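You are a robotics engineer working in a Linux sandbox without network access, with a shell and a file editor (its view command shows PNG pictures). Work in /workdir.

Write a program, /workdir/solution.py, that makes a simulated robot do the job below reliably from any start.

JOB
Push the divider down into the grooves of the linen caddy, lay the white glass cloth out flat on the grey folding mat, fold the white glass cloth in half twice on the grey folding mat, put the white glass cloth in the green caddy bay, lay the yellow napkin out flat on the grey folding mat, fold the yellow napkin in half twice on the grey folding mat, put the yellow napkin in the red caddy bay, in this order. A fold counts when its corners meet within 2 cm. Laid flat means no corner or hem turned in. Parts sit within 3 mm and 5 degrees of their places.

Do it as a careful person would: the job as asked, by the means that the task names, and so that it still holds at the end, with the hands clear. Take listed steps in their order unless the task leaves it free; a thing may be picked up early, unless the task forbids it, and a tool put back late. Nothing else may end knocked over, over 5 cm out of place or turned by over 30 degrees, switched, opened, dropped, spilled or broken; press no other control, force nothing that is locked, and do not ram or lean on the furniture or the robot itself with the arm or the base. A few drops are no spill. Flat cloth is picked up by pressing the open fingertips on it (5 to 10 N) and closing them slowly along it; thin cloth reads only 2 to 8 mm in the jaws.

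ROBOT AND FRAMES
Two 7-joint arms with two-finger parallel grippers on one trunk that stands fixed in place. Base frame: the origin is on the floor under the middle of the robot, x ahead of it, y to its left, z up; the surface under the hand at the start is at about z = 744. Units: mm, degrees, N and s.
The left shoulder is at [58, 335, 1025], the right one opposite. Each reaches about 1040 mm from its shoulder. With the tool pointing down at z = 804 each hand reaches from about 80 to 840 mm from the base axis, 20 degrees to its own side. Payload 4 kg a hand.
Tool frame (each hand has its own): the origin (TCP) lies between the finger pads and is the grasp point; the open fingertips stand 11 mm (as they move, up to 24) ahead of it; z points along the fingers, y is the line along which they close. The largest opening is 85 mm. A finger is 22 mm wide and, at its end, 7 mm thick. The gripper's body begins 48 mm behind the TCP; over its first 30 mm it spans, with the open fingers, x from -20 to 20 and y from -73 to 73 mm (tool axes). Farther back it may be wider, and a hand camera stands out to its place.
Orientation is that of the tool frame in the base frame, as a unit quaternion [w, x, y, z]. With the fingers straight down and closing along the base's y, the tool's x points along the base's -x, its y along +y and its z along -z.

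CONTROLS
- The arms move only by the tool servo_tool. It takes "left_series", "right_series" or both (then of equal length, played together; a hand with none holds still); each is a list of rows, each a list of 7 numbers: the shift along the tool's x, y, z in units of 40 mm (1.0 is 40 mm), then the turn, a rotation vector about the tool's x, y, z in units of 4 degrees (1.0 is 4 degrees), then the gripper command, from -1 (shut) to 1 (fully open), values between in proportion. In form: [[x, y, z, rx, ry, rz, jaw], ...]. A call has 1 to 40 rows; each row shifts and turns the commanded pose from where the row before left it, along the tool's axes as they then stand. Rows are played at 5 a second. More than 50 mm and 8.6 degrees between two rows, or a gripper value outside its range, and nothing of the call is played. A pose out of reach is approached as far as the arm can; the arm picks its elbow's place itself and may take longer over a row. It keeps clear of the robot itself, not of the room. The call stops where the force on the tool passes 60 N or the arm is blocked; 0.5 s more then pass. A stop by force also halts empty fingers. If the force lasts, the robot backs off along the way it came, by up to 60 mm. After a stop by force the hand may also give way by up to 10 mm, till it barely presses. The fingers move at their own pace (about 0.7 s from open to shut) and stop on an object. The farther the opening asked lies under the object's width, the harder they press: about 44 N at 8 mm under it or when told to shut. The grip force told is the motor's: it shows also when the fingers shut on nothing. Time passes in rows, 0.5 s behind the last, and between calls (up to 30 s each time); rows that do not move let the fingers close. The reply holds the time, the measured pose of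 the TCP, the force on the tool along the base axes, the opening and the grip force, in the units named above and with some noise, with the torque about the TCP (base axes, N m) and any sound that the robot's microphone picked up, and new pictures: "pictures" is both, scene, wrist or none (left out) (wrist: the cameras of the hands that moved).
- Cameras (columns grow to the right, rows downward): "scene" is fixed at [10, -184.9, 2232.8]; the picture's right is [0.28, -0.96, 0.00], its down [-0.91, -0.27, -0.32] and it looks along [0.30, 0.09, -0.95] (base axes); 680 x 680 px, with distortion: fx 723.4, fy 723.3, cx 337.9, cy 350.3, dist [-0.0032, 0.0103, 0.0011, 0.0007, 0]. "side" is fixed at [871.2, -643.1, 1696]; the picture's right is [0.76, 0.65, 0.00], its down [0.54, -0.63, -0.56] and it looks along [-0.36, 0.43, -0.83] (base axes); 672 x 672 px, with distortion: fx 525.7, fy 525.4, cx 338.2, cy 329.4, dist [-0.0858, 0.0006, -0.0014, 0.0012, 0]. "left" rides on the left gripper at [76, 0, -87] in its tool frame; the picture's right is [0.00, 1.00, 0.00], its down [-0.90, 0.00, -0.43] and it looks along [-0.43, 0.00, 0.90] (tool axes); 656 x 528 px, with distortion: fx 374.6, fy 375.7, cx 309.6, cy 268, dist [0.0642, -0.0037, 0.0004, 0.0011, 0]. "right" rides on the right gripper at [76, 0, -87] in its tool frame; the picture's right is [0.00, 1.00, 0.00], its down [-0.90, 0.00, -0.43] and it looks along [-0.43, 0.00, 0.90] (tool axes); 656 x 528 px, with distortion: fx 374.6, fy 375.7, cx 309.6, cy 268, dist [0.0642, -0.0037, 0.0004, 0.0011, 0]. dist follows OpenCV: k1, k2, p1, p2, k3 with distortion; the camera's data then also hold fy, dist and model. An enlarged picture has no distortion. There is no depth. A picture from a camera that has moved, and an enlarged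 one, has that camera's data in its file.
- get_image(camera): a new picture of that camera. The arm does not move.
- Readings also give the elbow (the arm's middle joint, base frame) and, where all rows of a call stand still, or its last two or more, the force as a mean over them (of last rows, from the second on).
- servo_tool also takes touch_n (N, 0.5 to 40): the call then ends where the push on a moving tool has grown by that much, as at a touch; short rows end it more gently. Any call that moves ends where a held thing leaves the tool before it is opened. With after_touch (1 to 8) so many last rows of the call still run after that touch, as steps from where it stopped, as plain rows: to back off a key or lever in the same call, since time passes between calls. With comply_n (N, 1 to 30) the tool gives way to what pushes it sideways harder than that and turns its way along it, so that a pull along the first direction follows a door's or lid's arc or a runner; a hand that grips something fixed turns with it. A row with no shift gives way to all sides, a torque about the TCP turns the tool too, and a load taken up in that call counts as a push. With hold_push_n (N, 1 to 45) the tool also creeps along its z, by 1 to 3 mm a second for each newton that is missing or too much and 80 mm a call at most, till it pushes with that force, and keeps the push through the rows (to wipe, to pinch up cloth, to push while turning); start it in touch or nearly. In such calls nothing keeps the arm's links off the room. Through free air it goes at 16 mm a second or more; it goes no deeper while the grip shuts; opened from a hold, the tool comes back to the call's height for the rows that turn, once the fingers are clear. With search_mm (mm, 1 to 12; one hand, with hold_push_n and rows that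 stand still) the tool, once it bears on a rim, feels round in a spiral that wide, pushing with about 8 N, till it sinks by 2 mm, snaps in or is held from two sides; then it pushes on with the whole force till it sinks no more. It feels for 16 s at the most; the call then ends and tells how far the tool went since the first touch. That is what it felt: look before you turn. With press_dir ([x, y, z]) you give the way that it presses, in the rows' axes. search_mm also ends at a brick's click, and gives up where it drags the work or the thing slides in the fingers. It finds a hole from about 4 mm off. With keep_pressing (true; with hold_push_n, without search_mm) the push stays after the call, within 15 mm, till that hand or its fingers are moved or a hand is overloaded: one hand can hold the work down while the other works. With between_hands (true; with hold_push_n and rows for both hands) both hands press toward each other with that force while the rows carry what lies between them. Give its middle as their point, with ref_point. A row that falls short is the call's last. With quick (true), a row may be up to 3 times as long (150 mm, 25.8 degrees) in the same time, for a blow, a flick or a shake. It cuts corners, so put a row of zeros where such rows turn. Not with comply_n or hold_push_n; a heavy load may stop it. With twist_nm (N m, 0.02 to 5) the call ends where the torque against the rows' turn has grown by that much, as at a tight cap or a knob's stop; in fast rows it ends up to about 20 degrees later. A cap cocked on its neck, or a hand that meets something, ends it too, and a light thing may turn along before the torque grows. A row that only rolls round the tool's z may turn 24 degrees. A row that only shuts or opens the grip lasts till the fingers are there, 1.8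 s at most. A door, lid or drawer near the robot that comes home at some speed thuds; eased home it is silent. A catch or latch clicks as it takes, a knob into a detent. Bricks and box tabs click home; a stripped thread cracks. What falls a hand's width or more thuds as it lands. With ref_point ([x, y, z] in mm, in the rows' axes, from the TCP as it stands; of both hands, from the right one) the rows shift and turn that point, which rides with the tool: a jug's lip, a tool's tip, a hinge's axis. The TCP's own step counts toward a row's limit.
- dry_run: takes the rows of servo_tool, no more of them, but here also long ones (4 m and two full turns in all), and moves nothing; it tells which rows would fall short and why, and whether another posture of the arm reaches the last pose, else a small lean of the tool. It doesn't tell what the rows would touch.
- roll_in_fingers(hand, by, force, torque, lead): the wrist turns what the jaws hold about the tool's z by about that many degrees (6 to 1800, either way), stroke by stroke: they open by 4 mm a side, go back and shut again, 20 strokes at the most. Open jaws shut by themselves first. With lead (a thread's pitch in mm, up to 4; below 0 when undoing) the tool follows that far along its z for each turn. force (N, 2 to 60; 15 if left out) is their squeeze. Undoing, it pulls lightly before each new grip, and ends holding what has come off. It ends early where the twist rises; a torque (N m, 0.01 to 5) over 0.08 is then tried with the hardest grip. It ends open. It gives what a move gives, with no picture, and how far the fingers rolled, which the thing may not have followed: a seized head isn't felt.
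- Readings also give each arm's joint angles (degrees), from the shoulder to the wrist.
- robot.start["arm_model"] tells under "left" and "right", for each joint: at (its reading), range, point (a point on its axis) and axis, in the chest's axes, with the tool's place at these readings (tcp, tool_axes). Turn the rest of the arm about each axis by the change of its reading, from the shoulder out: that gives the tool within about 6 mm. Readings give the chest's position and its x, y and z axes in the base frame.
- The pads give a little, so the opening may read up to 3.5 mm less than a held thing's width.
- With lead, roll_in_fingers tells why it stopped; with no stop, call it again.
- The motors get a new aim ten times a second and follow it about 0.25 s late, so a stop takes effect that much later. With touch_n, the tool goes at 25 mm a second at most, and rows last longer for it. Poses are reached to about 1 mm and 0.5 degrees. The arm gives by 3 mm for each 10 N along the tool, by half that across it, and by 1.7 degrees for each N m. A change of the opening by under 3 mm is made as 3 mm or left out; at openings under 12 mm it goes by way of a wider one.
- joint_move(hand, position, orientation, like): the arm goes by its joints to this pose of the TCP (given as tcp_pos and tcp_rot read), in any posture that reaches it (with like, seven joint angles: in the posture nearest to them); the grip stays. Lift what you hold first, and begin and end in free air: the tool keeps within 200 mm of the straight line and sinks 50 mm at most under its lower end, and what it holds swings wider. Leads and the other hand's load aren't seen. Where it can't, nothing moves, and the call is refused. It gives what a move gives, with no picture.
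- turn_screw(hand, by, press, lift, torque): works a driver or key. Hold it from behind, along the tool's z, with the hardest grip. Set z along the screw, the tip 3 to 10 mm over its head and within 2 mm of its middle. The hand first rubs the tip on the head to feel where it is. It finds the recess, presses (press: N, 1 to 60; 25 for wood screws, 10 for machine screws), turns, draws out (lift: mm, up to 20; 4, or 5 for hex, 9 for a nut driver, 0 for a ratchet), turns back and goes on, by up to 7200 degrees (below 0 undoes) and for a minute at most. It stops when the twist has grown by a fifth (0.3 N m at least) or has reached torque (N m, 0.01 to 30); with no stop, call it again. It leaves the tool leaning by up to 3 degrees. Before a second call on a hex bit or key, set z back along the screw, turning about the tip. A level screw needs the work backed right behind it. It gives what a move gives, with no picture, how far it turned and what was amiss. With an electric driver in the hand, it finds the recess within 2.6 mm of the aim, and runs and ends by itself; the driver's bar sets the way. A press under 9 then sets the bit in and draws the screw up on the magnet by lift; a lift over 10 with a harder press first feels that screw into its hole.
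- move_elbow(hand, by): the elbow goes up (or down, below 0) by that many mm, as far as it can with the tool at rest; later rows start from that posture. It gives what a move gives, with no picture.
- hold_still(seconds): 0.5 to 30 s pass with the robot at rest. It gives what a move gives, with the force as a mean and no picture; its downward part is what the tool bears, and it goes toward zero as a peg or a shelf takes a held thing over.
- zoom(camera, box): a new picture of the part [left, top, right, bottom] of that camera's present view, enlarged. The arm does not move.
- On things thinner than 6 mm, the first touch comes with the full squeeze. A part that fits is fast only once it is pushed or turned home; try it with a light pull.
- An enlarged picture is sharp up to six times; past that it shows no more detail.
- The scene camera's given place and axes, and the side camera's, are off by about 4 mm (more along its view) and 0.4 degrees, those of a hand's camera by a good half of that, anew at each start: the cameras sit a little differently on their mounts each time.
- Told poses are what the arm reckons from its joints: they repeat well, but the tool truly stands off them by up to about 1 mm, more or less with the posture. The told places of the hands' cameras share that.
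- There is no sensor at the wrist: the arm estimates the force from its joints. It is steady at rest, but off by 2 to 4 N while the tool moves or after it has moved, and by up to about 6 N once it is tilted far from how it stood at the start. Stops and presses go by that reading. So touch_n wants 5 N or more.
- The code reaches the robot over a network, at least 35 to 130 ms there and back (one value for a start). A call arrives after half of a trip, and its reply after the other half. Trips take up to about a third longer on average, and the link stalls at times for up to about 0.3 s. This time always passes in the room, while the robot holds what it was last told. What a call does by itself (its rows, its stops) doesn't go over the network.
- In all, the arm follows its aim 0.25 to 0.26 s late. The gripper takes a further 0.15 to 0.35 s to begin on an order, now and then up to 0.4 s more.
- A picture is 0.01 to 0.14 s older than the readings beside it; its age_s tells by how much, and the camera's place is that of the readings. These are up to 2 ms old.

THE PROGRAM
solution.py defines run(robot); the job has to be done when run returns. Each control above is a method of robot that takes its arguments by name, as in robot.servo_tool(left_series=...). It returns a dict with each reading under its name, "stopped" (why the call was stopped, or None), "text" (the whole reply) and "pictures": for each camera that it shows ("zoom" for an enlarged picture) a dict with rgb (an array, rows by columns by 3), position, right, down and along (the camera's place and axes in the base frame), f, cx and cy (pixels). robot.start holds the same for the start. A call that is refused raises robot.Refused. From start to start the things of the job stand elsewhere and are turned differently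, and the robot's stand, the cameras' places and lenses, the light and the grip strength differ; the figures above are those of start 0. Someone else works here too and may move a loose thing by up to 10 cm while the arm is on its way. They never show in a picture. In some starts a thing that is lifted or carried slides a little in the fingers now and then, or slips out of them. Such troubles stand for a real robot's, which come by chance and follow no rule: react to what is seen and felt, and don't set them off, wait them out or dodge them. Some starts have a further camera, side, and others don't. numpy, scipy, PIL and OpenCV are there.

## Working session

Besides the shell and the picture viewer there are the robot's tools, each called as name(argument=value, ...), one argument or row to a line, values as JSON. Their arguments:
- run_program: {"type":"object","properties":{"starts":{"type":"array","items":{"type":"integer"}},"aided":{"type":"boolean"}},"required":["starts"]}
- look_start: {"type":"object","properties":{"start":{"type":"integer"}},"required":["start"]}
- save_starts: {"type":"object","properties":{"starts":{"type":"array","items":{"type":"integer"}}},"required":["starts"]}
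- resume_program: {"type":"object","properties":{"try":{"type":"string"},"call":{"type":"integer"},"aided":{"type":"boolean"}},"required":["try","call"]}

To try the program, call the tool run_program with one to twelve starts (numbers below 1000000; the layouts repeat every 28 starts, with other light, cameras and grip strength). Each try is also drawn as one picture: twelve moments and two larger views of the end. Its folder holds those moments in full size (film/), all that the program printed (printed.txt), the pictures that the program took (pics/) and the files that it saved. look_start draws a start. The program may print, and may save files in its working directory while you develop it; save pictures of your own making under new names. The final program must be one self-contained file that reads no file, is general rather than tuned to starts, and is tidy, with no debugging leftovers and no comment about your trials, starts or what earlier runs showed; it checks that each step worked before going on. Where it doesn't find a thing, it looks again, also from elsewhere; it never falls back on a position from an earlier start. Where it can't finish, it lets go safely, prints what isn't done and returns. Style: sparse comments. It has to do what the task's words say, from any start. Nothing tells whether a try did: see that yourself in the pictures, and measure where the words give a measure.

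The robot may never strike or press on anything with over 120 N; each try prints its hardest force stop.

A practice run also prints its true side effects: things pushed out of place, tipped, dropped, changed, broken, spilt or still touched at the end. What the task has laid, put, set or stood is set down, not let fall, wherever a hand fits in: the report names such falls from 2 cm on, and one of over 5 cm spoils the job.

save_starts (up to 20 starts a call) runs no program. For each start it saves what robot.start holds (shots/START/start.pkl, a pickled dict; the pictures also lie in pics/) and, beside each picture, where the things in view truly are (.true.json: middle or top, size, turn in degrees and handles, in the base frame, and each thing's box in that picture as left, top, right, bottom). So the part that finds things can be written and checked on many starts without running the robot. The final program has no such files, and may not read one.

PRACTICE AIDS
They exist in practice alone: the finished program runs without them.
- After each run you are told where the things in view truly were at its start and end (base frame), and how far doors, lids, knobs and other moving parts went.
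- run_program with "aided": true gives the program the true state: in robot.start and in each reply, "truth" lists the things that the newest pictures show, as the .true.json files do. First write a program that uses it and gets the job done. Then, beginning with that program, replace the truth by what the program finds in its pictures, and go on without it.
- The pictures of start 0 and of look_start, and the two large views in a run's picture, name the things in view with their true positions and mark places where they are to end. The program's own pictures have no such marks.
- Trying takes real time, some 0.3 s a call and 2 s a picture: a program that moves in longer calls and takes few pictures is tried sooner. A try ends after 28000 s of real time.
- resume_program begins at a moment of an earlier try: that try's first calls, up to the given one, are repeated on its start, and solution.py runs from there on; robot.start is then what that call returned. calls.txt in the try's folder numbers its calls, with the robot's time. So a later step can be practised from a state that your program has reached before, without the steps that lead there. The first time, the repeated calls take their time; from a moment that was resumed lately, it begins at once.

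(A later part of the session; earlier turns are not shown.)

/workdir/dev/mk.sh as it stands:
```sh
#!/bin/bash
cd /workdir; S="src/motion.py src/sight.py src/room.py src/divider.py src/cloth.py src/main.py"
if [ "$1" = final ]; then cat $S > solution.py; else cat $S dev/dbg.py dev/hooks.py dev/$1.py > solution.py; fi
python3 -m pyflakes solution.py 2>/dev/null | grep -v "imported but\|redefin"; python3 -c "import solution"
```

```bash
cd /workdir; cat src/sight.py
```

```text
class View:
    """One wrist picture with its camera model and its colours relative to the mat's grey."""

    def __init__(self, picture, mount, grey):
        axes = np.array([picture["right"], picture["down"], picture["along"]], float)
        self.picture = picture
        self.eye = np.array(picture["position"], float) + mount[:3] @ axes
        self.axes = Rotation.from_rotvec(mount[3:], degrees=True).as_matrix() @ axes
        self.f = np.array([picture["f"], picture.get("fy", picture["f"])], float)
        self.centre = np.array([picture["cx"], picture["cy"]], float)
        self.dist = np.array(picture.get("dist", [0] * 5), float)
        self.grey = grey
        self.rgb = cv2.GaussianBlur(np.asarray(picture["rgb"], np.float32), (0, 0), 0.7) + 2

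    def slopes(self, points):
        q = (np.asarray(points, float) - self.eye) @ self.axes.T
        return np.clip(q[..., :2] / np.maximum(q[..., 2:], 1e-3), -1.5, 1.5)

    def pixels(self, points):
        x, y = np.moveaxis(self.slopes(points), -1, 0)
        k1, k2, p1, p2, k3 = self.dist
        r = x * x + y * y
        gain = 1 + r * (k1 + r * (k2 + r * k3))
        u = x * gain + 2 * p1 * x * y + p2 * (r + 2 * x * x)
        v = y * gain + 2 * p2 * x * y + p1 * (r + 2 * y * y)
        return np.stack([u, v], -1) * self.f + self.centre

    def shows(self, points):
        x, y = np.moveaxis(self.slopes(points), -1, 0)
        p = self.pixels(points)
        size = np.array(self.rgb.shape[1::-1])
        fingers = (y > 0.11) & (abs(x) > 0.28) | (y > 0.58)
        return np.all((p > 1) & (p < size - 2), -1) & ~fingers

    def colours(self, points):
        return self.sample(self.pixels(points))

    def sample(self, pixels):
        u, v = np.moveaxis(pixels.astype(np.float32), -1, 0)
        return cv2.remap(self.rgb, u, v, cv2.INTER_LINEAR, borderMode=cv2.BORDER_REPLICATE) / self.grey


class Patch:
    """What one or more views show at an array of points, sorted into materials."""

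    def __init__(self, views, points):
        self.points = points
        self.rgb = np.ones(points.shape)
        self.seen = np.zeros(points.shape[:2], bool)
        for view in views:
            fresh = view.shows(points) & ~self.seen
            self.rgb[fresh] = view.colours(points)[fresh]
            self.seen |= fresh
        self.logs = np.log(self.rgb)
        r, g, b = np.moveaxis(self.logs, -1, 0)
        red, blue, self.warmth = r - g, b - g, r - b
        self.pallor = self.warmth + 0.12 * g
        kinds = {
            "mat": (self.pallor < 0.15) & (g > -1.2),
            "white": (self.pallor >= 0.15) & (self.warmth < 0.37) & (red > -0.15) & (g > -0.3),
            "yellow": (blue < -0.72) & (red > 0) & (red < 0.45) & (g > -0.5),
            "green": red < -0.25,
            "red": (red > 0.8) & (blue > -0.45),
            "wood": (self.warmth > 0.37) & (blue > -0.7) & (red > 0) & (red < 0.5),
            "any": True,
        }
        self.mask = {kind: mask & self.seen for kind, mask in kinds.items()}

    def share(self, kind, size):
        """Mean over a box: 1 where the material shows, -1 where another does, 0 where nothing is seen."""
        step = norm(self.points[1, 0] - self.points[0, 0])
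        return ndimage.uniform_filter(2.0 * self.mask[kind] - self.seen, np.round(np.divide(size, step)), mode="constant")

    def blob(self, kind, among=True):
        mask = ndimage.binary_opening(self.mask[kind] & among, np.ones((3, 3)))
        labels, count = ndimage.label(mask)
        if not count:
            return mask
        return ndimage.binary_fill_holes(labels == 1 + np.argmax(np.bincount(labels.ravel())[1:]))


def grid(middle, half, z, step, way=X):
    """Points on a level; rows advance along way, columns to its left."""
    s, t = (np.arange(-h, h + step / 2, step) for h in half)
    return at(middle, z) + s[:, None, None] * way + t[None, :, None] * left_of(way)


def best_pose(views, around, half, z, step, angles, score):
    """The score, place and direction at which score(patch) peaks."""
    found = []
    for angle in angles:
        patch = Patch(views, grid(around, (half, half), z, step, toward(angle)))
        scores = score(patch)
        best = np.unravel_index(np.argmax(scores), scores.shape)
        found.append((scores[best], patch.points[best], toward(angle)))
    return max(found, key=lambda entry: entry[0])


def edge_points(view, middle, out, half, inner, outer, weights, reach=9.0):
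    """Points where material inner gives way to outer, near a line that faces out."""
    step = 0.25
    along = np.arange(-half, half + 1, 2.0)
    across = np.arange(-reach - 4, reach + 4, step)
    patch = Patch([view], middle + along[:, None, None] * left_of(out) + across[None, :, None] * out)
    slope = ndimage.gaussian_filter(patch.rgb @ weights, (1.5, 3), order=(0, 1))
    found = []
    for i in range(2, len(along) - 2, 3):
        j = 16 + int(np.argmax(slope[i, 16:-16]))
        if patch.mask[inner][i, j - 12] and (patch.mask[outer] & ~patch.mask[inner])[i, j + 12]:
            found.append(patch.points[i, j])
    return np.array(found).reshape(-1, 3)


def robust(residuals, start):
    return optimize.least_squares(residuals, start, loss="soft_l1", f_scale=0.4).x


class Eyes:
    def __init__(self, arms):
        self.arms = arms
        self.mount = {h: np.zeros(6) for h in HANDS}
        self.grey = {h: np.ones(3) for h in HANDS}

    def view(self, h, picture=None):
        return View(picture or self.arms.now["pictures"][h], self.mount[h], self.grey[h])

    def vantage(self, h, point, height, yaw=180.0, opening=OPEN):
        """A pose whose camera looks straight down on the point, or as near as the arm gets."""
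        frame = leaned(upright(yaw), toward(yaw), 25)
        return self.arms.drawn_in(h, at(point, MAT_TOP + height) - frame @ CAMERA, frame), frame, opening

    def look(self, h, *how):
        self.arms.travel({h: self.vantage(h, *how)}, pictures="wrist")
        return self.view(h)

    def overview(self, h, point, height):
        """Looks with the point in the middle of the part of the picture that the fingers leave clear."""
        for back in range(0, 400, 10):
            frame = leaned(upright(180), -X, 10 + math.degrees(math.atan2(back, height)))
            place = at(point - X * back, MAT_TOP + height) - frame @ CAMERA
            if self.arms.spare_reach(h, place, frame) > 10:
                break
        self.arms.travel({h: (place, frame, OPEN)}, pictures="wrist")
        return self.view(h)

    def survey(self, middle=(560.0, 0.0)):
        self.arms.travel({h: self.vantage(h, at(middle, 0) + SIDE[h] * 330 * Y, 600) for h in HANDS},
                         pictures="wrist")
        return [self.view(h) for h in HANDS]

    def balance(self):
        """Takes the bluest part of the table's middle, the mat, as each camera's grey."""
        for h in HANDS:
            self.grey[h] = np.ones(3)
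            patch = Patch([self.view(h)], grid((580, -80), (190, 280), MAT_TOP, 4))
            warmth = ndimage.uniform_filter(patch.warmth, 5)[patch.seen]
            self.grey[h] = np.median(patch.rgb[patch.seen][warmth < np.percentile(warmth, 20)], 0)
        return [self.view(h) for h in HANDS]

    def find_mat(self, views):
        patch = Patch(views[::-1], grid((560, -60), (380, 560), MAT_TOP, 4))
        score = ndimage.uniform_filter(patch.mask["mat"] * 1.0 - patch.mask["wood"], MAT_SIZE // 4, mode="constant")
        best = np.unravel_index(np.argmax(score), score.shape)
        return patch.points[best] if score[best] > 0.5 else None

    def table_edge(self, views, mat):
        patch = Patch(views[::-1], grid(mat - X * 240 - Y * 60, (64, 120), TABLE, 2))
        wood = (patch.mask["wood"] & (patch.logs[..., 1] > -0.3)).sum(1) > patch.seen.sum(1) / 2
        return patch.points[len(wood) - 3 - np.argmin(wood[-4::-1]), 0, 0]

    def calibrate(self, h, mat, pictures):
        """Fits a camera's mount to the mat's edges; several pictures give the mat's place too."""
        sides = [(sign * axis, MAT_SIZE[i] / 2, MAT_SIZE[1 - i] / 2) for i, axis in enumerate((X, Y)) for sign in (1, -1)]
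        marks = []
        for picture in pictures:
            view = self.view(h, picture)
            for out, distance, half in sides:
                points = edge_points(view, mat + out * distance, out, half - 12, "mat", "wood", (1, 0, -1), 14)
                if len(points) > 20:
                    marks.append((picture, np.c_[view.slopes(points), np.ones(len(points))], out, distance))
        if len(marks) < 2 * len(pictures):
            return None

        def residuals(p):
            parts = [p[3:6] / 4, p[6:] / (0.4, 0.4, 0.02), (p[:3] - start[:3]) * (20 if len(pictures) == 1 else 0)]
            for picture, slopes, out, distance in marks:
                view = View(picture, p[3:], None)
                rays = slopes @ view.axes
                points = view.eye + rays * (MAT_TOP - view.eye[2]) / rays[:, 2:]
                parts.append(((points - at(p, 0)) @ turned(UP, p[2]) @ out - distance) * (2 / len(rays)) ** 0.5)
            return np.concatenate(parts)

        start = np.r_[mat[:2], np.zeros(7)]
        fit = robust(residuals, start)
        self.mount[h] = fit[3:]
        return at(fit, MAT_TOP)


class Outline:
    """The largest piece of one cloth's colour, as points on a level."""

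    def __init__(self, patch, kind, among=True):
        blob = patch.blob(kind, among)
        self.points = patch.points[blob]
        self.cell = norm(patch.points[1, 0] - patch.points[0, 0]) ** 2
        self.area = len(self.points) * self.cell
        self.whole = blob.any() and ndimage.binary_erosion(patch.seen, iterations=2)[blob].mean() > 0.999

    def middle(self):
        return self.points.mean(0)

    def axis(self, near):
        """The direction of the sides that run most nearly along near."""
        angle = cv2.minAreaRect(self.points[:, :2].astype(np.float32))[2]
        return max((toward(angle + 90 * k) for k in range(4)), key=lambda way: way @ near)

    def corners(self, way):
        """Near left, near right, far right and far left, looking along way."""
        diagonals = [s * way + t * left_of(way) for s, t in ((-1, 1), (-1, -1), (1, -1), (1, 1))]
        return np.array([self.points[np.argsort(self.points @ d)[-3:]].mean(0) + d for d in diagonals])

    def corner_angle(self, corner):
        return 360 * self.cell * np.sum(np.linalg.norm(self.points - corner, axis=1) < 20) / (math.pi * 20 ** 2)

    def spans(self, way, band):
        """Its lengths along way in three bands: on the right, in the middle and on the left."""
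        s, t = (self.points @ np.c_[way, left_of(way)]).T
        return [np.ptp(s[abs(t - place) < band / 2]) for place in np.linspace(t.min() + band / 2, t.max() - band / 2, 3)]

    def edge(self, point, way, half):
        """Where a band through the point leaves the cloth."""
        offsets = self.points - point
        return point + way * np.percentile(offsets[abs(offsets @ left_of(way)) < half] @ way, 99.7)


class Caddy:
    """Its middle, the line of its grooves and the way from its middle to the green bay."""

    def __init__(self, middle, to_green):
        self.middle = at(middle, CADDY_FLOOR)
        self.to_green = unit(flat(to_green))
        self.line = outward(left_of(self.to_green))

    def bay(self, colour):
        return self.middle + self.to_green * BAY_OFFSET * (1 if colour == "green" else -1)

    def off_walls(self, points):
        offsets = abs((points - self.middle) @ np.c_[self.to_green, self.line]) - CADDY_HALF + 4
        return abs(offsets.max(-1))

    @classmethod
    def spot(cls, views, around, filled=False):
        def score(patch):
            patch.mask["green"] |= patch.mask["white"] & filled
            green, red = (patch.share(colour, (174, 2 * FLOOR_HALF)) for colour in ("green", "red"))
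            return np.roll(green, -20, 0) + np.roll(red, 20, 0)

        share, middle, to_green = best_pose(views, around, 380, CADDY_FLOOR, BAY_OFFSET / 20, range(0, 360, 4), score)
        return cls(middle, to_green) if share > 0.7 else None

    def refined(self, view):
        """Fits the pose to the borders of the two coloured floors."""
        fit = self
        for reach in (12.0, 3.0):
            marks = []
            for colour, sign, weights in (("green", 1, (1, -1, 0)), ("red", -1, (-0.3, 1, 0))):
                inward = -sign * fit.to_green
                sides = [(fit.middle - inward * FLOOR_GAP, inward, 90, -FLOOR_GAP)]
                sides += [(fit.bay(colour) + s * fit.line * FLOOR_HALF, s * fit.line, 65, FLOOR_HALF) for s in (1, -1)]
                for middle, out, half, distance in sides:
                    marks.append((edge_points(view, middle, out, half, colour, "any", weights, reach), out, distance))
            if min(len(marks[i][0]) + len(marks[i + 3][0]) for i in range(3)) < 8:
                return None
            x, y, turn = robust(lambda p: np.concatenate(
                [(points - at(p, 0)) @ turned(UP, p[2]) @ out - distance for points, out, distance in marks]),
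                np.r_[fit.middle[:2], 0])
            fit = Caddy((x, y), turned(UP, turn) @ fit.to_green)
        return fit


def board_poses(p):
    """Feet and axes (along, across, up) for rows of x, y, lowest z, yaw, pitch and roll."""
    axes = Rotation.from_euler("ZYX", p[:, 3:], degrees=True).as_matrix()
    corners = DIVIDER_OUTLINE @ axes.transpose(0, 2, 1)
    feet = p[:, :3] - axes[:, :, 2] * (DIVIDER_HEIGHT / 2, DIVIDER_HEIGHT / 2, 0)
    feet[:, 2] += 4 * abs(axes[:, 2, 1]) - corners[..., 2].min(1)
    return feet, axes


def board_fit(view, feet, axes, gap):
    """For each pose, how well the divider's outline runs between dark brown and something else."""
    corners = feet[:, None] + DIVIDER_OUTLINE @ axes.transpose(0, 2, 1)
    start = view.pixels(corners)
    sides = np.roll(start, -1, 1) - start
    out = sides[..., ::-1] * (1, -1)
    out *= np.sign((out * start).sum((1, 2), keepdims=True)) / (np.linalg.norm(out, axis=-1, keepdims=True) + 1e-6)
    thickness = abs(((view.pixels(corners + 4 * axes[:, None, :, 1]) - start) * out).sum(-1, keepdims=True))
    side, t = np.divmod(np.cumsum(np.repeat(1 / RIM_SAMPLES, RIM_SAMPLES)) - 0.03, 1)
    side = side.astype(int)
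    rim = (start + out * thickness)[:, side] + sides[:, side] * t[:, None]
    outer = np.log(view.sample(rim + out[:, side] * gap))
    inner = np.log(view.sample(rim - out[:, side] * np.minimum(gap, thickness[:, side] + 2)))
    r, g, b = np.moveaxis(inner, -1, 0)
    brown = np.minimum.reduce([r - g - 0.08, 0.85 - r + g, g - b - 0.02, 0.4 - g]).clip(0, 0.1) * 10
    return (brown * np.tanh(1.5 * np.linalg.norm(outer - inner, axis=-1))).mean(1)


def locate_divider(views, caddy, around, reach, standing, seed=0):
    """Score, foot and axes of the divider, however it stands or lies."""
    def misfit(p, gap):
        feet, axes = board_poses(p.T)
        in_wall = np.all([caddy.off_walls(feet + axes[:, :, 0] * along) < 14 for along in (-45, 45)], 0)
        behind = (feet[:, 0] > caddy.middle[0] + 185) & (abs(feet[:, 1] - caddy.middle[1]) < 220)
        return 0.5 * (in_wall | behind) - np.mean([board_fit(view, feet, axes, gap) for view in views], 0)

    def search(bounds, gap, size, rounds):
        return optimize.differential_evolution(misfit, bounds, (gap,), "rand1bin", rounds, size, tol=0, polish=False,
                                               recombination=0.9, mutation=(0.2, 0.6), seed=seed, vectorized=True,
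                                               updating="deferred")

    def polish(p):
        slack = np.array([7, 7, 3, 4, 8, 10]) * (1, 1, p[4] != 0, 1, p[4] != 0, p[5] != 0)
        return search(np.c_[p - slack, p + slack], 1.5, 25, 80)

    place = [(c - reach, c + reach) for c in around[:2]]
    kinds = [[(745, 745), (0, 180), (0, 0), (0, 0)]]
    if not standing:
        kinds += [[(739, 749), (0, 180), (-22, 22), (0, 0)]]
        kinds += [[(739, 749), (yaw, yaw + 180), (-22, 22), (60, 120)] for yaw in (0, 180)]
    fit = min((polish(search(place + kind, 4, 70, 150).x) for kind in kinds), key=lambda fit: fit.fun)
    feet, axes = board_poses(fit.x[None])
    return -fit.fun, feet[0], axes[0]
```

```bash
cd /workdir; cat dev/tab.py; cat dev/pk.py; python3 dev/tab.py yellow 057 058 059 060; ls runs 2>/dev/null | tail -3; ls -d */ | head -30
```

```text
import sys,glob,re
col=sys.argv[1]
for run in sys.argv[2:]:
    for d in sorted(glob.glob(f'/workdir/runs/{run}_start*'),key=lambda d:int(d.split('start')[-1])):
        try: L=[re.sub(r'^\[\d+\] ','',l.rstrip()) for l in open(d+'/log.txt')]
        except: continue
        var=''
        for i,l in enumerate(L):
            if 'VARIANT' in l: var=re.sub(r"[{}':,]|VARIANT|white|yellow",'',l)
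            if l.startswith(col+' spots'):
                g=re.search(r'gapL (\[.*?\]) gapR (\[.*?\]) len (\d+) (\d+).*?(\[\[[^\]]*\], \[[^\]]*\]\])\s*$',l)
                pin=res=hang=''
                for m in L[i+1:]:
                    if 'pinch' in m and not hang: pin=re.sub(r'\s*pinch|[(),\[\]]','',m)
                    if 'hang s' in m: hang=re.sub(r',','',m.split(' z ')[0]).strip()
                    if m.startswith(col+' see') or m.startswith(col+' spots'):
                        res=re.sub(r',','',m.split(' at ')[0][len(col)+5:]) if 'SPREAD' in m else 'GROSS'; break
                print(run,d.split('start')[-1].rjust(3),*(x.replace(',','') for x in (g.groups() if g else ())),'|',pin,'|',res.replace('SPREAD','>'),'|',var.strip()[:50])
# collects packet views on the mat -> dev/packets.pkl
import sys,glob,pickle; sys.path.insert(0,'/workdir')
from solution import *
out=[]
for d in sorted(glob.glob('/workdir/runs/0[4-9][0-9]_start*')):
    N=[]
    for f in sorted(glob.glob(d+'/note*.pkl')):
        try: N.append(pickle.load(open(f,'rb')))
        except Exception: pass
    for i,n in enumerate(N):
        if 'view' not in n or n['way'] is None: continue
        C=n['C']; sp=max(norm(p-q) for p in C for q in C)
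        if sp>90 or max(abs(C.mean(0)-n['mat'])[:2]-(200,215))>0: continue
        n=dict(n,run=d.split('/')[-1].replace('_start',':'),i=i,sp=sp,fresh=N[i-1]['tag']=='draped'); n.pop('t'); out.append(n)
pickle.dump(out,open('/workdir/dev/packets.pkl','wb')); print(len(out),sum(n['fresh'] for n in out))
057   1 [12 -5] [-1 5] 293 303 [[129 5] [-9 3]] |  2.5 24.5 1.5 24.8 | a [5 -3 -5 3] b [-3 3 0 0] > 10 | late 10
057   3 [14 -16] [-33 -10] 296 303 [[133 6] [-16 5]] |  1.7 35.8 1.7 36.1 | a [4 -1 -16 14] b [-4 -26 19 11] > 47 | late 6 shift 3 slide 3
057   4 [17 -21] [-35 -11] 292 302 [[130 3] [-17 2]] |  2.4 42.8 1.5 42.6 | a [13 -18 -15 20] b [-5 -19 16 7] > 45 | late 10 shift 2 slide 5
057   6 [5 9] [16 14] 293 298 [[129 5] [-9 2]] |  1.7 25.9 1.7 25.8 | GROSS | late 6
057  12 [16 -19] [-35 -12] 296 303 [[130 3] [-18 3]] |  2.0 28.5 1.6 28.9 | a [8 -9 -17 19] b [0 -18 16 2] > 38 | late 10 shift 2 slide 5
057  14 [12 -8] [-7 -3] 291 297 [[126 3] [-11 3]] |  2.7 32.9 1.7 32.4 | a [20 -17 -15 11] b [-1 -4 5 0] > 37 | late 10
057  16 [-1 4] [1 13] 292 301 [[130 3] [-12 5]] |  2.7 30.9 1.5 30.6 | a [2 -6 1 3] b [2 -17 1 15] > 33 | late 6
057  17 [12 -8] [-1 4] 291 302 [[130 3] [-7 2]] |  1.6 35.9 1.6 35.7 | a [2 -3 -2 2] b [7 -6 -12 11] > 23 | late 10
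057  18 [12 -17] [-33 -9] 295 302 [[132 4] [-17 2]] |  2.5 41.4 1.5 42.6 | a [18 -23 -15 19] b [-14 -8 19 4] > 47 | late 6 shift 3 slide 3
057  19 [15 -16] [-34 -13] 299 302 [[129 4] [-18 5]] |  2.4 31.3 1.5 31.7 | a [11 -17 -14 20] b [-5 -16 14 6] > 43 | late 6 shift 3 slide 3
057  20 [16 -1] [0 3] 297 302 [[129 5] [-9 3]] |  1.6 43.3 1.6 43.6 | a [6 -5 -2 2] b [10 -5 -9 4] > 21 | late 10 shift 2 slide 5
057  21 [9 -20] [-36 -13] 291 298 [[125 5] [-21 6]] |  2.4 23.8 1.6 23.1 | a [20 -21 -16 17] b [-18 -22 26 14] > 56 | late 6
058   0 [15 -5] [2 0] 298 302 [[133 -3] [-4 3]] |  6.0 35.3 1.5 44.1 | GROSS | slide 0 pre 7 nf 22 soff -8
058   2 [24 4] [38 -3] 266 260 [[128 -5] [-7 -4]] |  2.3 44.4 3.7 43.8 | a [1 -30 14 15] b [11 36 -22 -25] > 76 | slide 4 pre 7 nf 12 soff -8
058   5 [12 1] [4 -5] 298 292 [[131 -1] [-7 3]] |  1.6 41.9 1.6 41.3 | GROSS | slide 0 pre 0 nf 22 soff -4
058   7 [13 -6] [-1 1] 295 302 [[131 -5] [-7 2]] |  8.2 13.7 2.0 25.2 | a [23 -15 -12 4] b [-12 2 12 -2] > 42 | slide 4 pre 0 nf 12 soff -8
058   8 [16 -3] [5 0] 296 299 [[130 -6] [-8 2]] |  2.4 20.3 1.6 20.9 | GROSS | slide 0 pre 7 nf 12 soff -8
058   9 [6 12] [33 20] 294 302 [[135 0] [-2 0]] |  1.7 22.0 10.4 21.3 | GROSS | slide 4 pre 7 nf 22 soff -4
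058  10 [14 -5] [0 -1] 298 302 [[132 -5] [-5 2]] |  5.2 18.0 1.6 27.4 | GROSS | slide 0 pre 0 nf 12 soff -8
058  11 [8 -3] [0 -1] 294 296 [[135 -5] [-2 1]] |  8.4 26.7 1.1 27.1 | GROSS | slide 4 pre 0 nf 22 soff -8
058  13 [11 2] [3 1] 300 299 [[133 -1] [-5 2]] |  1.5 42.9 1.5 42.3 | GROSS | slide 0 pre 7 nf 22 soff -4
058  15 [16 -7] [-1 -1] 296 302 [[130 -4] [-7 3]] |  2.9 38.4 1.6 38.7 | a [18 -17 -12 10] b [-3 -3 9 -4] > 34 | slide 4 pre 7 nf 12 soff -8
058  22 [10 13] [36 17] 298 302 [[133 -2] [-4 -4]] |  1.6 25.4 1.6 24.5 | GROSS | slide 0 pre 0 nf 22 soff -8
058  24 [11 -4] [2 -4] 294 295 [[135 1] [-3 3]] |  2.1 15.2 1.3 43.6 | GROSS | slide 4 pre 0 nf 12 soff -4
059   0 [11 -5] [-2 7] 290 301 [[132 3] [-7 1]] |  2.1 43.7 1.5 44.3 | a [5 -3 -2 0] b [-4 6 4 -6] > 12 | soff -2 slide 9 noff 0
059   0 [21 -5] [0 2] 292 299 [[132 6] [-5 1]] |  2.1 16.1 2.1 43.9 | a [7 -24 7 11] b [6 17 -11 -12] > 45 | soff 1 slide 7 noff 0
059   2 [8 0] [1 4] 293 297 [[131 6] [-6 0]] |  2.1 17.9 1.6 44.2 | a [7 -2 -5 0] b [2 -2 -4 4] > 13 | soff 1 slide 9 noff 15
059   5 [8 -10] [-37 -3] 296 302 [[119 4] [-19 -1]] |  2.4 41.8 1.6 41.7 | a [2 -2 -1 1] b [-3 2 0 1] > 7 | soff -5 slide 9 noff 0
059   7 [5 2] [0 9] 294 301 [[126 0] [-9 -3]] |  1.6 24.9 1.6 24.8 | a [3 1 -2 -2] b [-11 -16 5 21] > 37 | soff -2 slide 7 noff 15
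059   7 [3 0] [0 9] 287 297 [[127 4] [-11 -2]] |  3.1 24.8 1.6 25.0 | a [1 -2 -1 2] b [12 -16 -7 10] > 28 | soff 1 slide 9 noff 15
059   8 [9 -8] [0 1] 292 301 [[133 4] [-5 -2]] |  1.6 20.4 1.6 21.2 | GROSS | soff 1 slide 7 noff 0
059   8 [17 -5] [0 0] 288 294 [[130 -3] [-6 -4]] |  8.4 19.6 1.6 20.7 | a [7 -7 -2 2] b [2 -2 5 -5] > 14 | soff -5 slide 9 noff 0
059   9 [7 -6] [0 6] 289 301 [[130 -1] [-9 0]] |  8.4 19.7 1.7 21.4 | a [4 -7 2 1] b [-4 3 6 -4] > 13 | soff -5 slide 7 noff 15
059  13 [10 -5] [0 6] 291 302 [[128 0] [-10 0]] |  2.1 42.5 1.5 42.4 | a [3 -1 0 -2] b [-11 11 8 -8] > 22 | soff -5 slide 9 noff 0
059  13 [13 -3] [-1 4] 291 298 [[127 3] [-10 1]] |  4.4 4.2 1.5 43.0 | a [-6 2 2 2] b [5 4 5 -13] > 19 | soff -2 slide 7 noff 0
059  15 [10 -4] [2 4] 293 301 [[129 1] [-8 -2]] |  1.6 39.1 1.6 38.6 | a [7 -6 -5 3] b [3 -7 -9 13] > 23 | soff -2 slide 7 noff 15
059  15 [12 2] [-1 6] 292 296 [[126 3] [-12 -2]] |  2.4 38.6 1.6 39.1 | a [4 -3 -5 4] b [8 -1 -5 -3] > 17 | soff 1 slide 9 noff 15
059  22 [9 -8] [-13 -1] 295 302 [[129 7] [-8 -1]] |  2.8 24.1 2.0 25.0 | a [3 -2 -3 2] b [8 -5 -5 3] > 15 | soff 1 slide 7 noff 0
059  24 [9 -5] [0 3] 294 302 [[130 1] [-7 1]] |  1.7 44.1 1.7 43.6 | a [7 -7 -2 2] b [6 -5 -11 10] > 21 | soff -5 slide 7 noff 15
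059  24 [12 -4] [0 6] 289 300 [[130 3] [-7 -1]] |  1.7 43.8 1.7 43.5 | a [4 -3 -1 0] b [8 -6 -8 5] > 17 | soff -2 slide 9 noff 15
059  24 [17 -4] [-5 0] 293 297 [[129 6] [-8 1]] |  2.3 44.2 1.7 43.9 | a [4 -1 -4 1] b [10 -4 -6 0] > 19 | soff 1 slide 7 noff 15
060   1 [14 -5] [-1 6] 292 302 [[131 0] [-6 0]] |  2.9 24.8 1.5 24.7 | a [10 -18 4 4] b [-1 -2 5 -2] > 28 | soff -5
060   3 [23 1] [-3 12] 288 298 [[124 -5] [-13 4]] |  2.3 35.8 1.7 36.1 | a [8 -13 2 2] b [9 -22 5 8] > 38 | soff -8
060   4 [8 -8] [-2 7] 287 302 [[131 6] [-8 -1]] |  2.4 17.0 1.5 42.8 | a [11 -17 -2 8] b [12 -10 -18 16] > 36 | soff 3
060   6 [11 -6] [-2 6] 290 302 [[131 -3] [-8 1]] |  1.9 25.7 1.7 25.8 | a [3 0 -1 -2] b [-8 9 7 -9] > 18 | soff -8
060  12 [7 -6] [1 3] 289 299 [[130 7] [-7 -1]] |  2.0 28.5 1.6 29.1 | a [3 -1 -3 2] b [0 3 -2 -2] > 7 | soff 3
060  14 [15 -5] [1 -3] 289 292 [[130 0] [-9 0]] |  2.1 32.1 1.7 32.6 | a [-4 17 2 -15] b [-3 2 4 -3] > 32 | soff -5
060  16 [7 2] [3 6] 295 299 [[133 -3] [-4 0]] |  1.9 30.9 1.5 30.9 | a [15 -3 4 -16] b [-11 -4 12 4] > 35 | soff -8
060  17 [11 -8] [-5 4] 291 302 [[132 8] [-7 2]] |  2.0 35.8 1.6 35.5 | a [4 -1 -5 2] b [10 -11 -11 12] > 23 | soff 3
060  18 [9 -4] [0 8] 290 302 [[130 0] [-8 0]] |  2.0 41.1 2.0 16.1 | a [8 -4 -5 0] b [-3 6 3 -6] > 16 | soff -5
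060  19 [9 -6] [-2 5] 291 301 [[131 1] [-8 2]] |  2.0 32.3 1.5 31.9 | a [3 -1 -1 -1] b [-12 11 11 -10] > 24 | soff -5
060  20 [10 -4] [-1 1] 292 298 [[132 -2] [-6 1]] |  2.4 43.9 1.6 44.5 | a [5 -10 3 2] b [2 -5 5 -1] > 17 | soff -8
060  21 [5 -8] [-1 5] 289 301 [[130 8] [-9 2]] |  2.4 23.9 1.6 23.4 | a [8 -11 -6 9] b [15 -12 -21 18] > 42 | soff 3
060_start3
060_start4
060_start6
__pycache__/
dev/
pics/
runs/
shots/
src/
start0/
```

```bash
cd /workdir; cat dev/pv.py; cat dev/np.py; cat dev/fl.py; cat dev/f8.sh; ls runs/060_start19; grep -n yellow runs/060_start19/log.txt
```

```text
import sys,pickle; sys.path.insert(0,'/workdir')
from solution import *
from PIL import Image, ImageDraw
P=[n for n in pickle.load(open('/workdir/dev/packets.pkl','rb')) if n['fresh'] and n['colour']==sys.argv[1] and n['run']>=sys.argv[2] and n['sp']<float(sys.argv[3])]
def G(n): w=n['way']; return (n['C']-n['C'].mean(0))@np.array([-w,-left_of(w)]).T
def fan(n): g=G(n)[:,1]; return (g[0]+g[3]-g[1]-g[2])/2
P.sort(key=fan); tiles=[]; st=.8
for n in P:
    v=View(n['view']['picture'],n['view']['mount'],n['view']['grey']); u=left_of(n['way']); c=n['points'].mean(0)
    g=grid(c,(100,110),750,st,u)[::-1,::-1]; px=v.pixels(g).astype(np.float32)
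    im=cv2.remap(np.asarray(n['view']['picture']['rgb']),px[...,0],px[...,1],cv2.INTER_CUBIC).astype(float)[...,:2].mean(-1)
    hi=np.percentile(im,99); I_=Image.fromarray(np.clip((im-hi*.45)/(hi*.55)*255,0,255).astype(np.uint8)).convert('RGB'); d=ImageDraw.Draw(I_)
    for k,p in enumerate(n['C']):
        x,y=(110+(p-c)@n['way'])/st,(100-(p-c)@u)/st; d.ellipse([x-2,y-2,x+2,y+2],fill=['red','lime','cyan','magenta'][k])
    d.text((3,3),f"{n['run']} fan {fan(n):.0f} sp {n['sp']:.0f}",fill='yellow'); tiles.append(I_)
w,h=tiles[0].size; cols=7; M=Image.new('RGB',(cols*w,-(-len(tiles)//cols)*h))
for k,t in enumerate(tiles): M.paste(t,(k%cols*w,k//cols*h))
M.save('/workdir/pics/m.png'); print(len(P),M.size)
# np.py COLS SIZE half run:start:i,j ... rectified note views -> pics/m.png
import sys,glob,pickle; sys.path.insert(0,'/workdir')
from solution import *
from PIL import Image, ImageDraw
cols,size,half=int(sys.argv[1]),int(sys.argv[2]),float(sys.argv[3]); tiles=[]
for a in sys.argv[4:]:
    run,s,ix=a.split(':')
    N=[pickle.load(open(f,'rb')) for f in sorted(glob.glob(f'/workdir/runs/{run}_start{s}/note*.pkl'))]
    N=[n for n in N if 'view' in n]
    for i in ([int(i) for i in ix.split(',')] if ix else range(len(N))):
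        if not -len(N)<=i<len(N): continue
        n=N[i]; v=View(n['view']['picture'],n['view']['mount'],n['view']['grey']); c=np.array(n['t']['centre'],float); z=float(n['points'][0,2]) if len(n['points']) else 745
        st=2*half/size; G=grid(c,(half,half),z,st)[::-1,::-1]
        px=v.pixels(G).astype(np.float32); im=cv2.remap(np.asarray(n['view']['picture']['rgb']),px[...,0],px[...,1],cv2.INTER_CUBIC).astype(float)
        im=np.clip(im*235/np.percentile(im,99.5),0,255).astype(np.uint8)
        I_=Image.fromarray(im[:size,:size]); d=ImageDraw.Draw(I_)
        for k,p in enumerate(n['C']):
            x,y=(c[1]+half-p[1])/st,(c[0]+half-p[0])/st; d.ellipse([x-2,y-2,x+2,y+2],fill=['red','lime','cyan','magenta'][k])
        d.text((3,3),f'{s}:{i}',fill='red'); tiles.append(I_)
M=Image.new('RGB',(cols*size,-(-len(tiles)//cols)*size))
for k,t in enumerate(tiles): M.paste(t,(k%cols*size,k//cols*size))
M.save('/workdir/pics/m.png')
import sys,glob,re,ast
for run in sys.argv[1:]:
    for d in sorted(glob.glob(f'/workdir/runs/{run}_start*'),key=lambda d:int(d.split('start')[-1])):
        try: L=[re.sub(r'^\[\d+\] ','',l.rstrip()) for l in open(d+'/log.txt')]
        except: continue
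        seen=set()
        for i,l in enumerate(L):
            if l.startswith('flat?'):
                m=re.match(r'(\w+) see (\[\[.*?\]\]) (\S+) (\S+) err \((\[\[.*?\]\])',L[i-1])
                if not m: continue
                col=m.group(1); first=col not in seen; seen.add(col)
                if float(m.group(4))<0.93: continue
                s,a,ang=re.match(r'flat\? (\[.*?\]) (\S+) (\[.*?\])',l).groups(); s=ast.literal_eval(s); ang=ast.literal_eval(ang)
                B,D=(360,280) if col=='white' else (299,302)
                E=ast.literal_eval(m.group(5)); import numpy as np; E=np.array(E,float); E-=np.median(E,0); e=np.linalg.norm(E,axis=1)
                print(col[0],'F' if first else ' ',run,d.split('start')[-1].rjust(3),'open',m.group(4),'top',m.group(3)[:3],'err %2.0f'%e.max(),'| b',min(s[0],s[2])-B,'d',min(s[1],s[3])-D,'area',a,'ang',max(ang))
#!/bin/bash
for d in $(ls -d /workdir/runs/$1_start* | sort -V); do [ -n "$2" ] && [[ ! " $2 " =~ " ${d##*_start} " ]] && continue; echo "== ${d##*_start} "; awk '/spots|judge/{s=1} /gripped|REDO|SPREAD/{if($0!~/judge/)s=0} s&&/pinch/{print; next} /VARIANT|TROUBLE|SPREAD|Error|flat\?|REACH|judge|REDO|THIN|spots|spans|!!|divider home/{print}' $d/log.txt | grep -vE "released|gripped|white see a.*XX" | sed 's/^\[[0-9]*\] //; s/len.*t [0-9]*//; s/ at \[.*//; s/^white /w /; s/^yellow /y /; s/VARIANT//; s/(8[45][^)]*), //; s/SPREAD/>/; s/flat? .*\] \([01]\.[0-9]*\) \[.*\]/flat \1/; s/^ *//; s/\[\[.*\]\]//; s/gap[LR] //g;s/divider home/D/' | tr -d ",':()" | cut -c1-70 | awk '{ if ($2=="spots"||$2=="see") printf "\n%s", $0; else printf " | %s", $0 } END {print ""}'; done
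calls.txt
film
film.png
log.txt
note001.pkl
note002.pkl
note003.pkl
note004.pkl
note005.pkl
note006.pkl
note007.pkl
note008.pkl
note009.pkl
note010.pkl
note011.pkl
note012.pkl
note013.pkl
note014.pkl
note015.pkl
note016.pkl
note017.pkl
note018.pkl
note019.pkl
note020.pkl
note021.pkl
note022.pkl
pics
printed.txt
solution.py
30:[833] VARIANT yellow soff -5
31:[841] yellow see [[78, 597, -3], [26, 299, -3], [324, 241, -3], [376, 539, -2]] 742.0 1.0 err ([[3, -2], [4, 2], [1, 1], [2, 0]], np.True_) t 314
33:[870] yellow see [[-92, 584, -3], [-127, 284, -3], [174, 245, -3], [208, 543, -2]] 742.0 1.0 err ([[3, -1], [3, 2], [-1, 1], [1, 0]], np.True_) t 328
35:[998] yellow see [[-159, 136, 1], [-158, -153, 1], [139, -162, 1], [136, 139, 2]] 753.0 1.0 err ([[2, -2], [2, 0], [0, 1], [1, -2]], np.True_) t 373
38:[1114] yellow see gapL [10, 1] gapR [2, 3] len 299 301 [[-61, -154, 1], [-131, 139, 1]] 759.0 0.53 t 412 
42:[1156] yellow see gapL [9, -6] gapR [-2, 5] len 291 301 [[-61, -154, 1], [-131, 139, 1]] 759.0 0.53 t 429 
44:[1156] yellow spots gapL [9, -6] gapR [-2, 5] len 291 301 [[-61, -154, 1], [-131, 139, 1]] 759.0 0.53 t 429 [[131, 1], [-8, 2]]
46:[1320] yellow see a [3, -1, -1, -1] b [-12, 11, 11, -10] SPREAD 24 at [-109, 74, 2] 767.0 0.28 t 482
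49:[1352] yellow see a [0, 0, 0, 0] b [-5, 9, 9, -13] SPREAD 22 at [-111, 73, 2] 766.0 0.27 t 492
52:[1394] yellow gripped a [-6, 1, 2, 2] b [-3, 8, 8, -13] SPREAD 21 at [-113, 78, 2] 766.0 0.27 t 507
53:[1458] yellow released a [-13, 9, 9, -5] b [3, 4, 2, -9] SPREAD 22 at [70, -319, 6] 765.0 0.29 t 517
54:[1462] yellow see a [-13, 9, 9, -5] b [3, 4, 2, -9] SPREAD 22 at [70, -319, 6] 765.0 0.29 t 519
55:[1462] DONE yellow 519
```

```bash
cd /workdir; python3 - <<'E'
import re
s=open('dev/pk.py').read()
s=s.replace("fresh=N[i-1]['tag']=='draped'","fresh=N[i-1]['tag'] in ('draped','spots')")
open('dev/pk.py','w').write(s)
E
dev/mk.sh final; python3 dev/pk.py; sed -i 's/st=.8/st=.7/; s/cols=7/cols=6/' dev/pv.py; python3 dev/pv.py yellow 059 60
```

```text
330 215
28 (1890, 1435)
```

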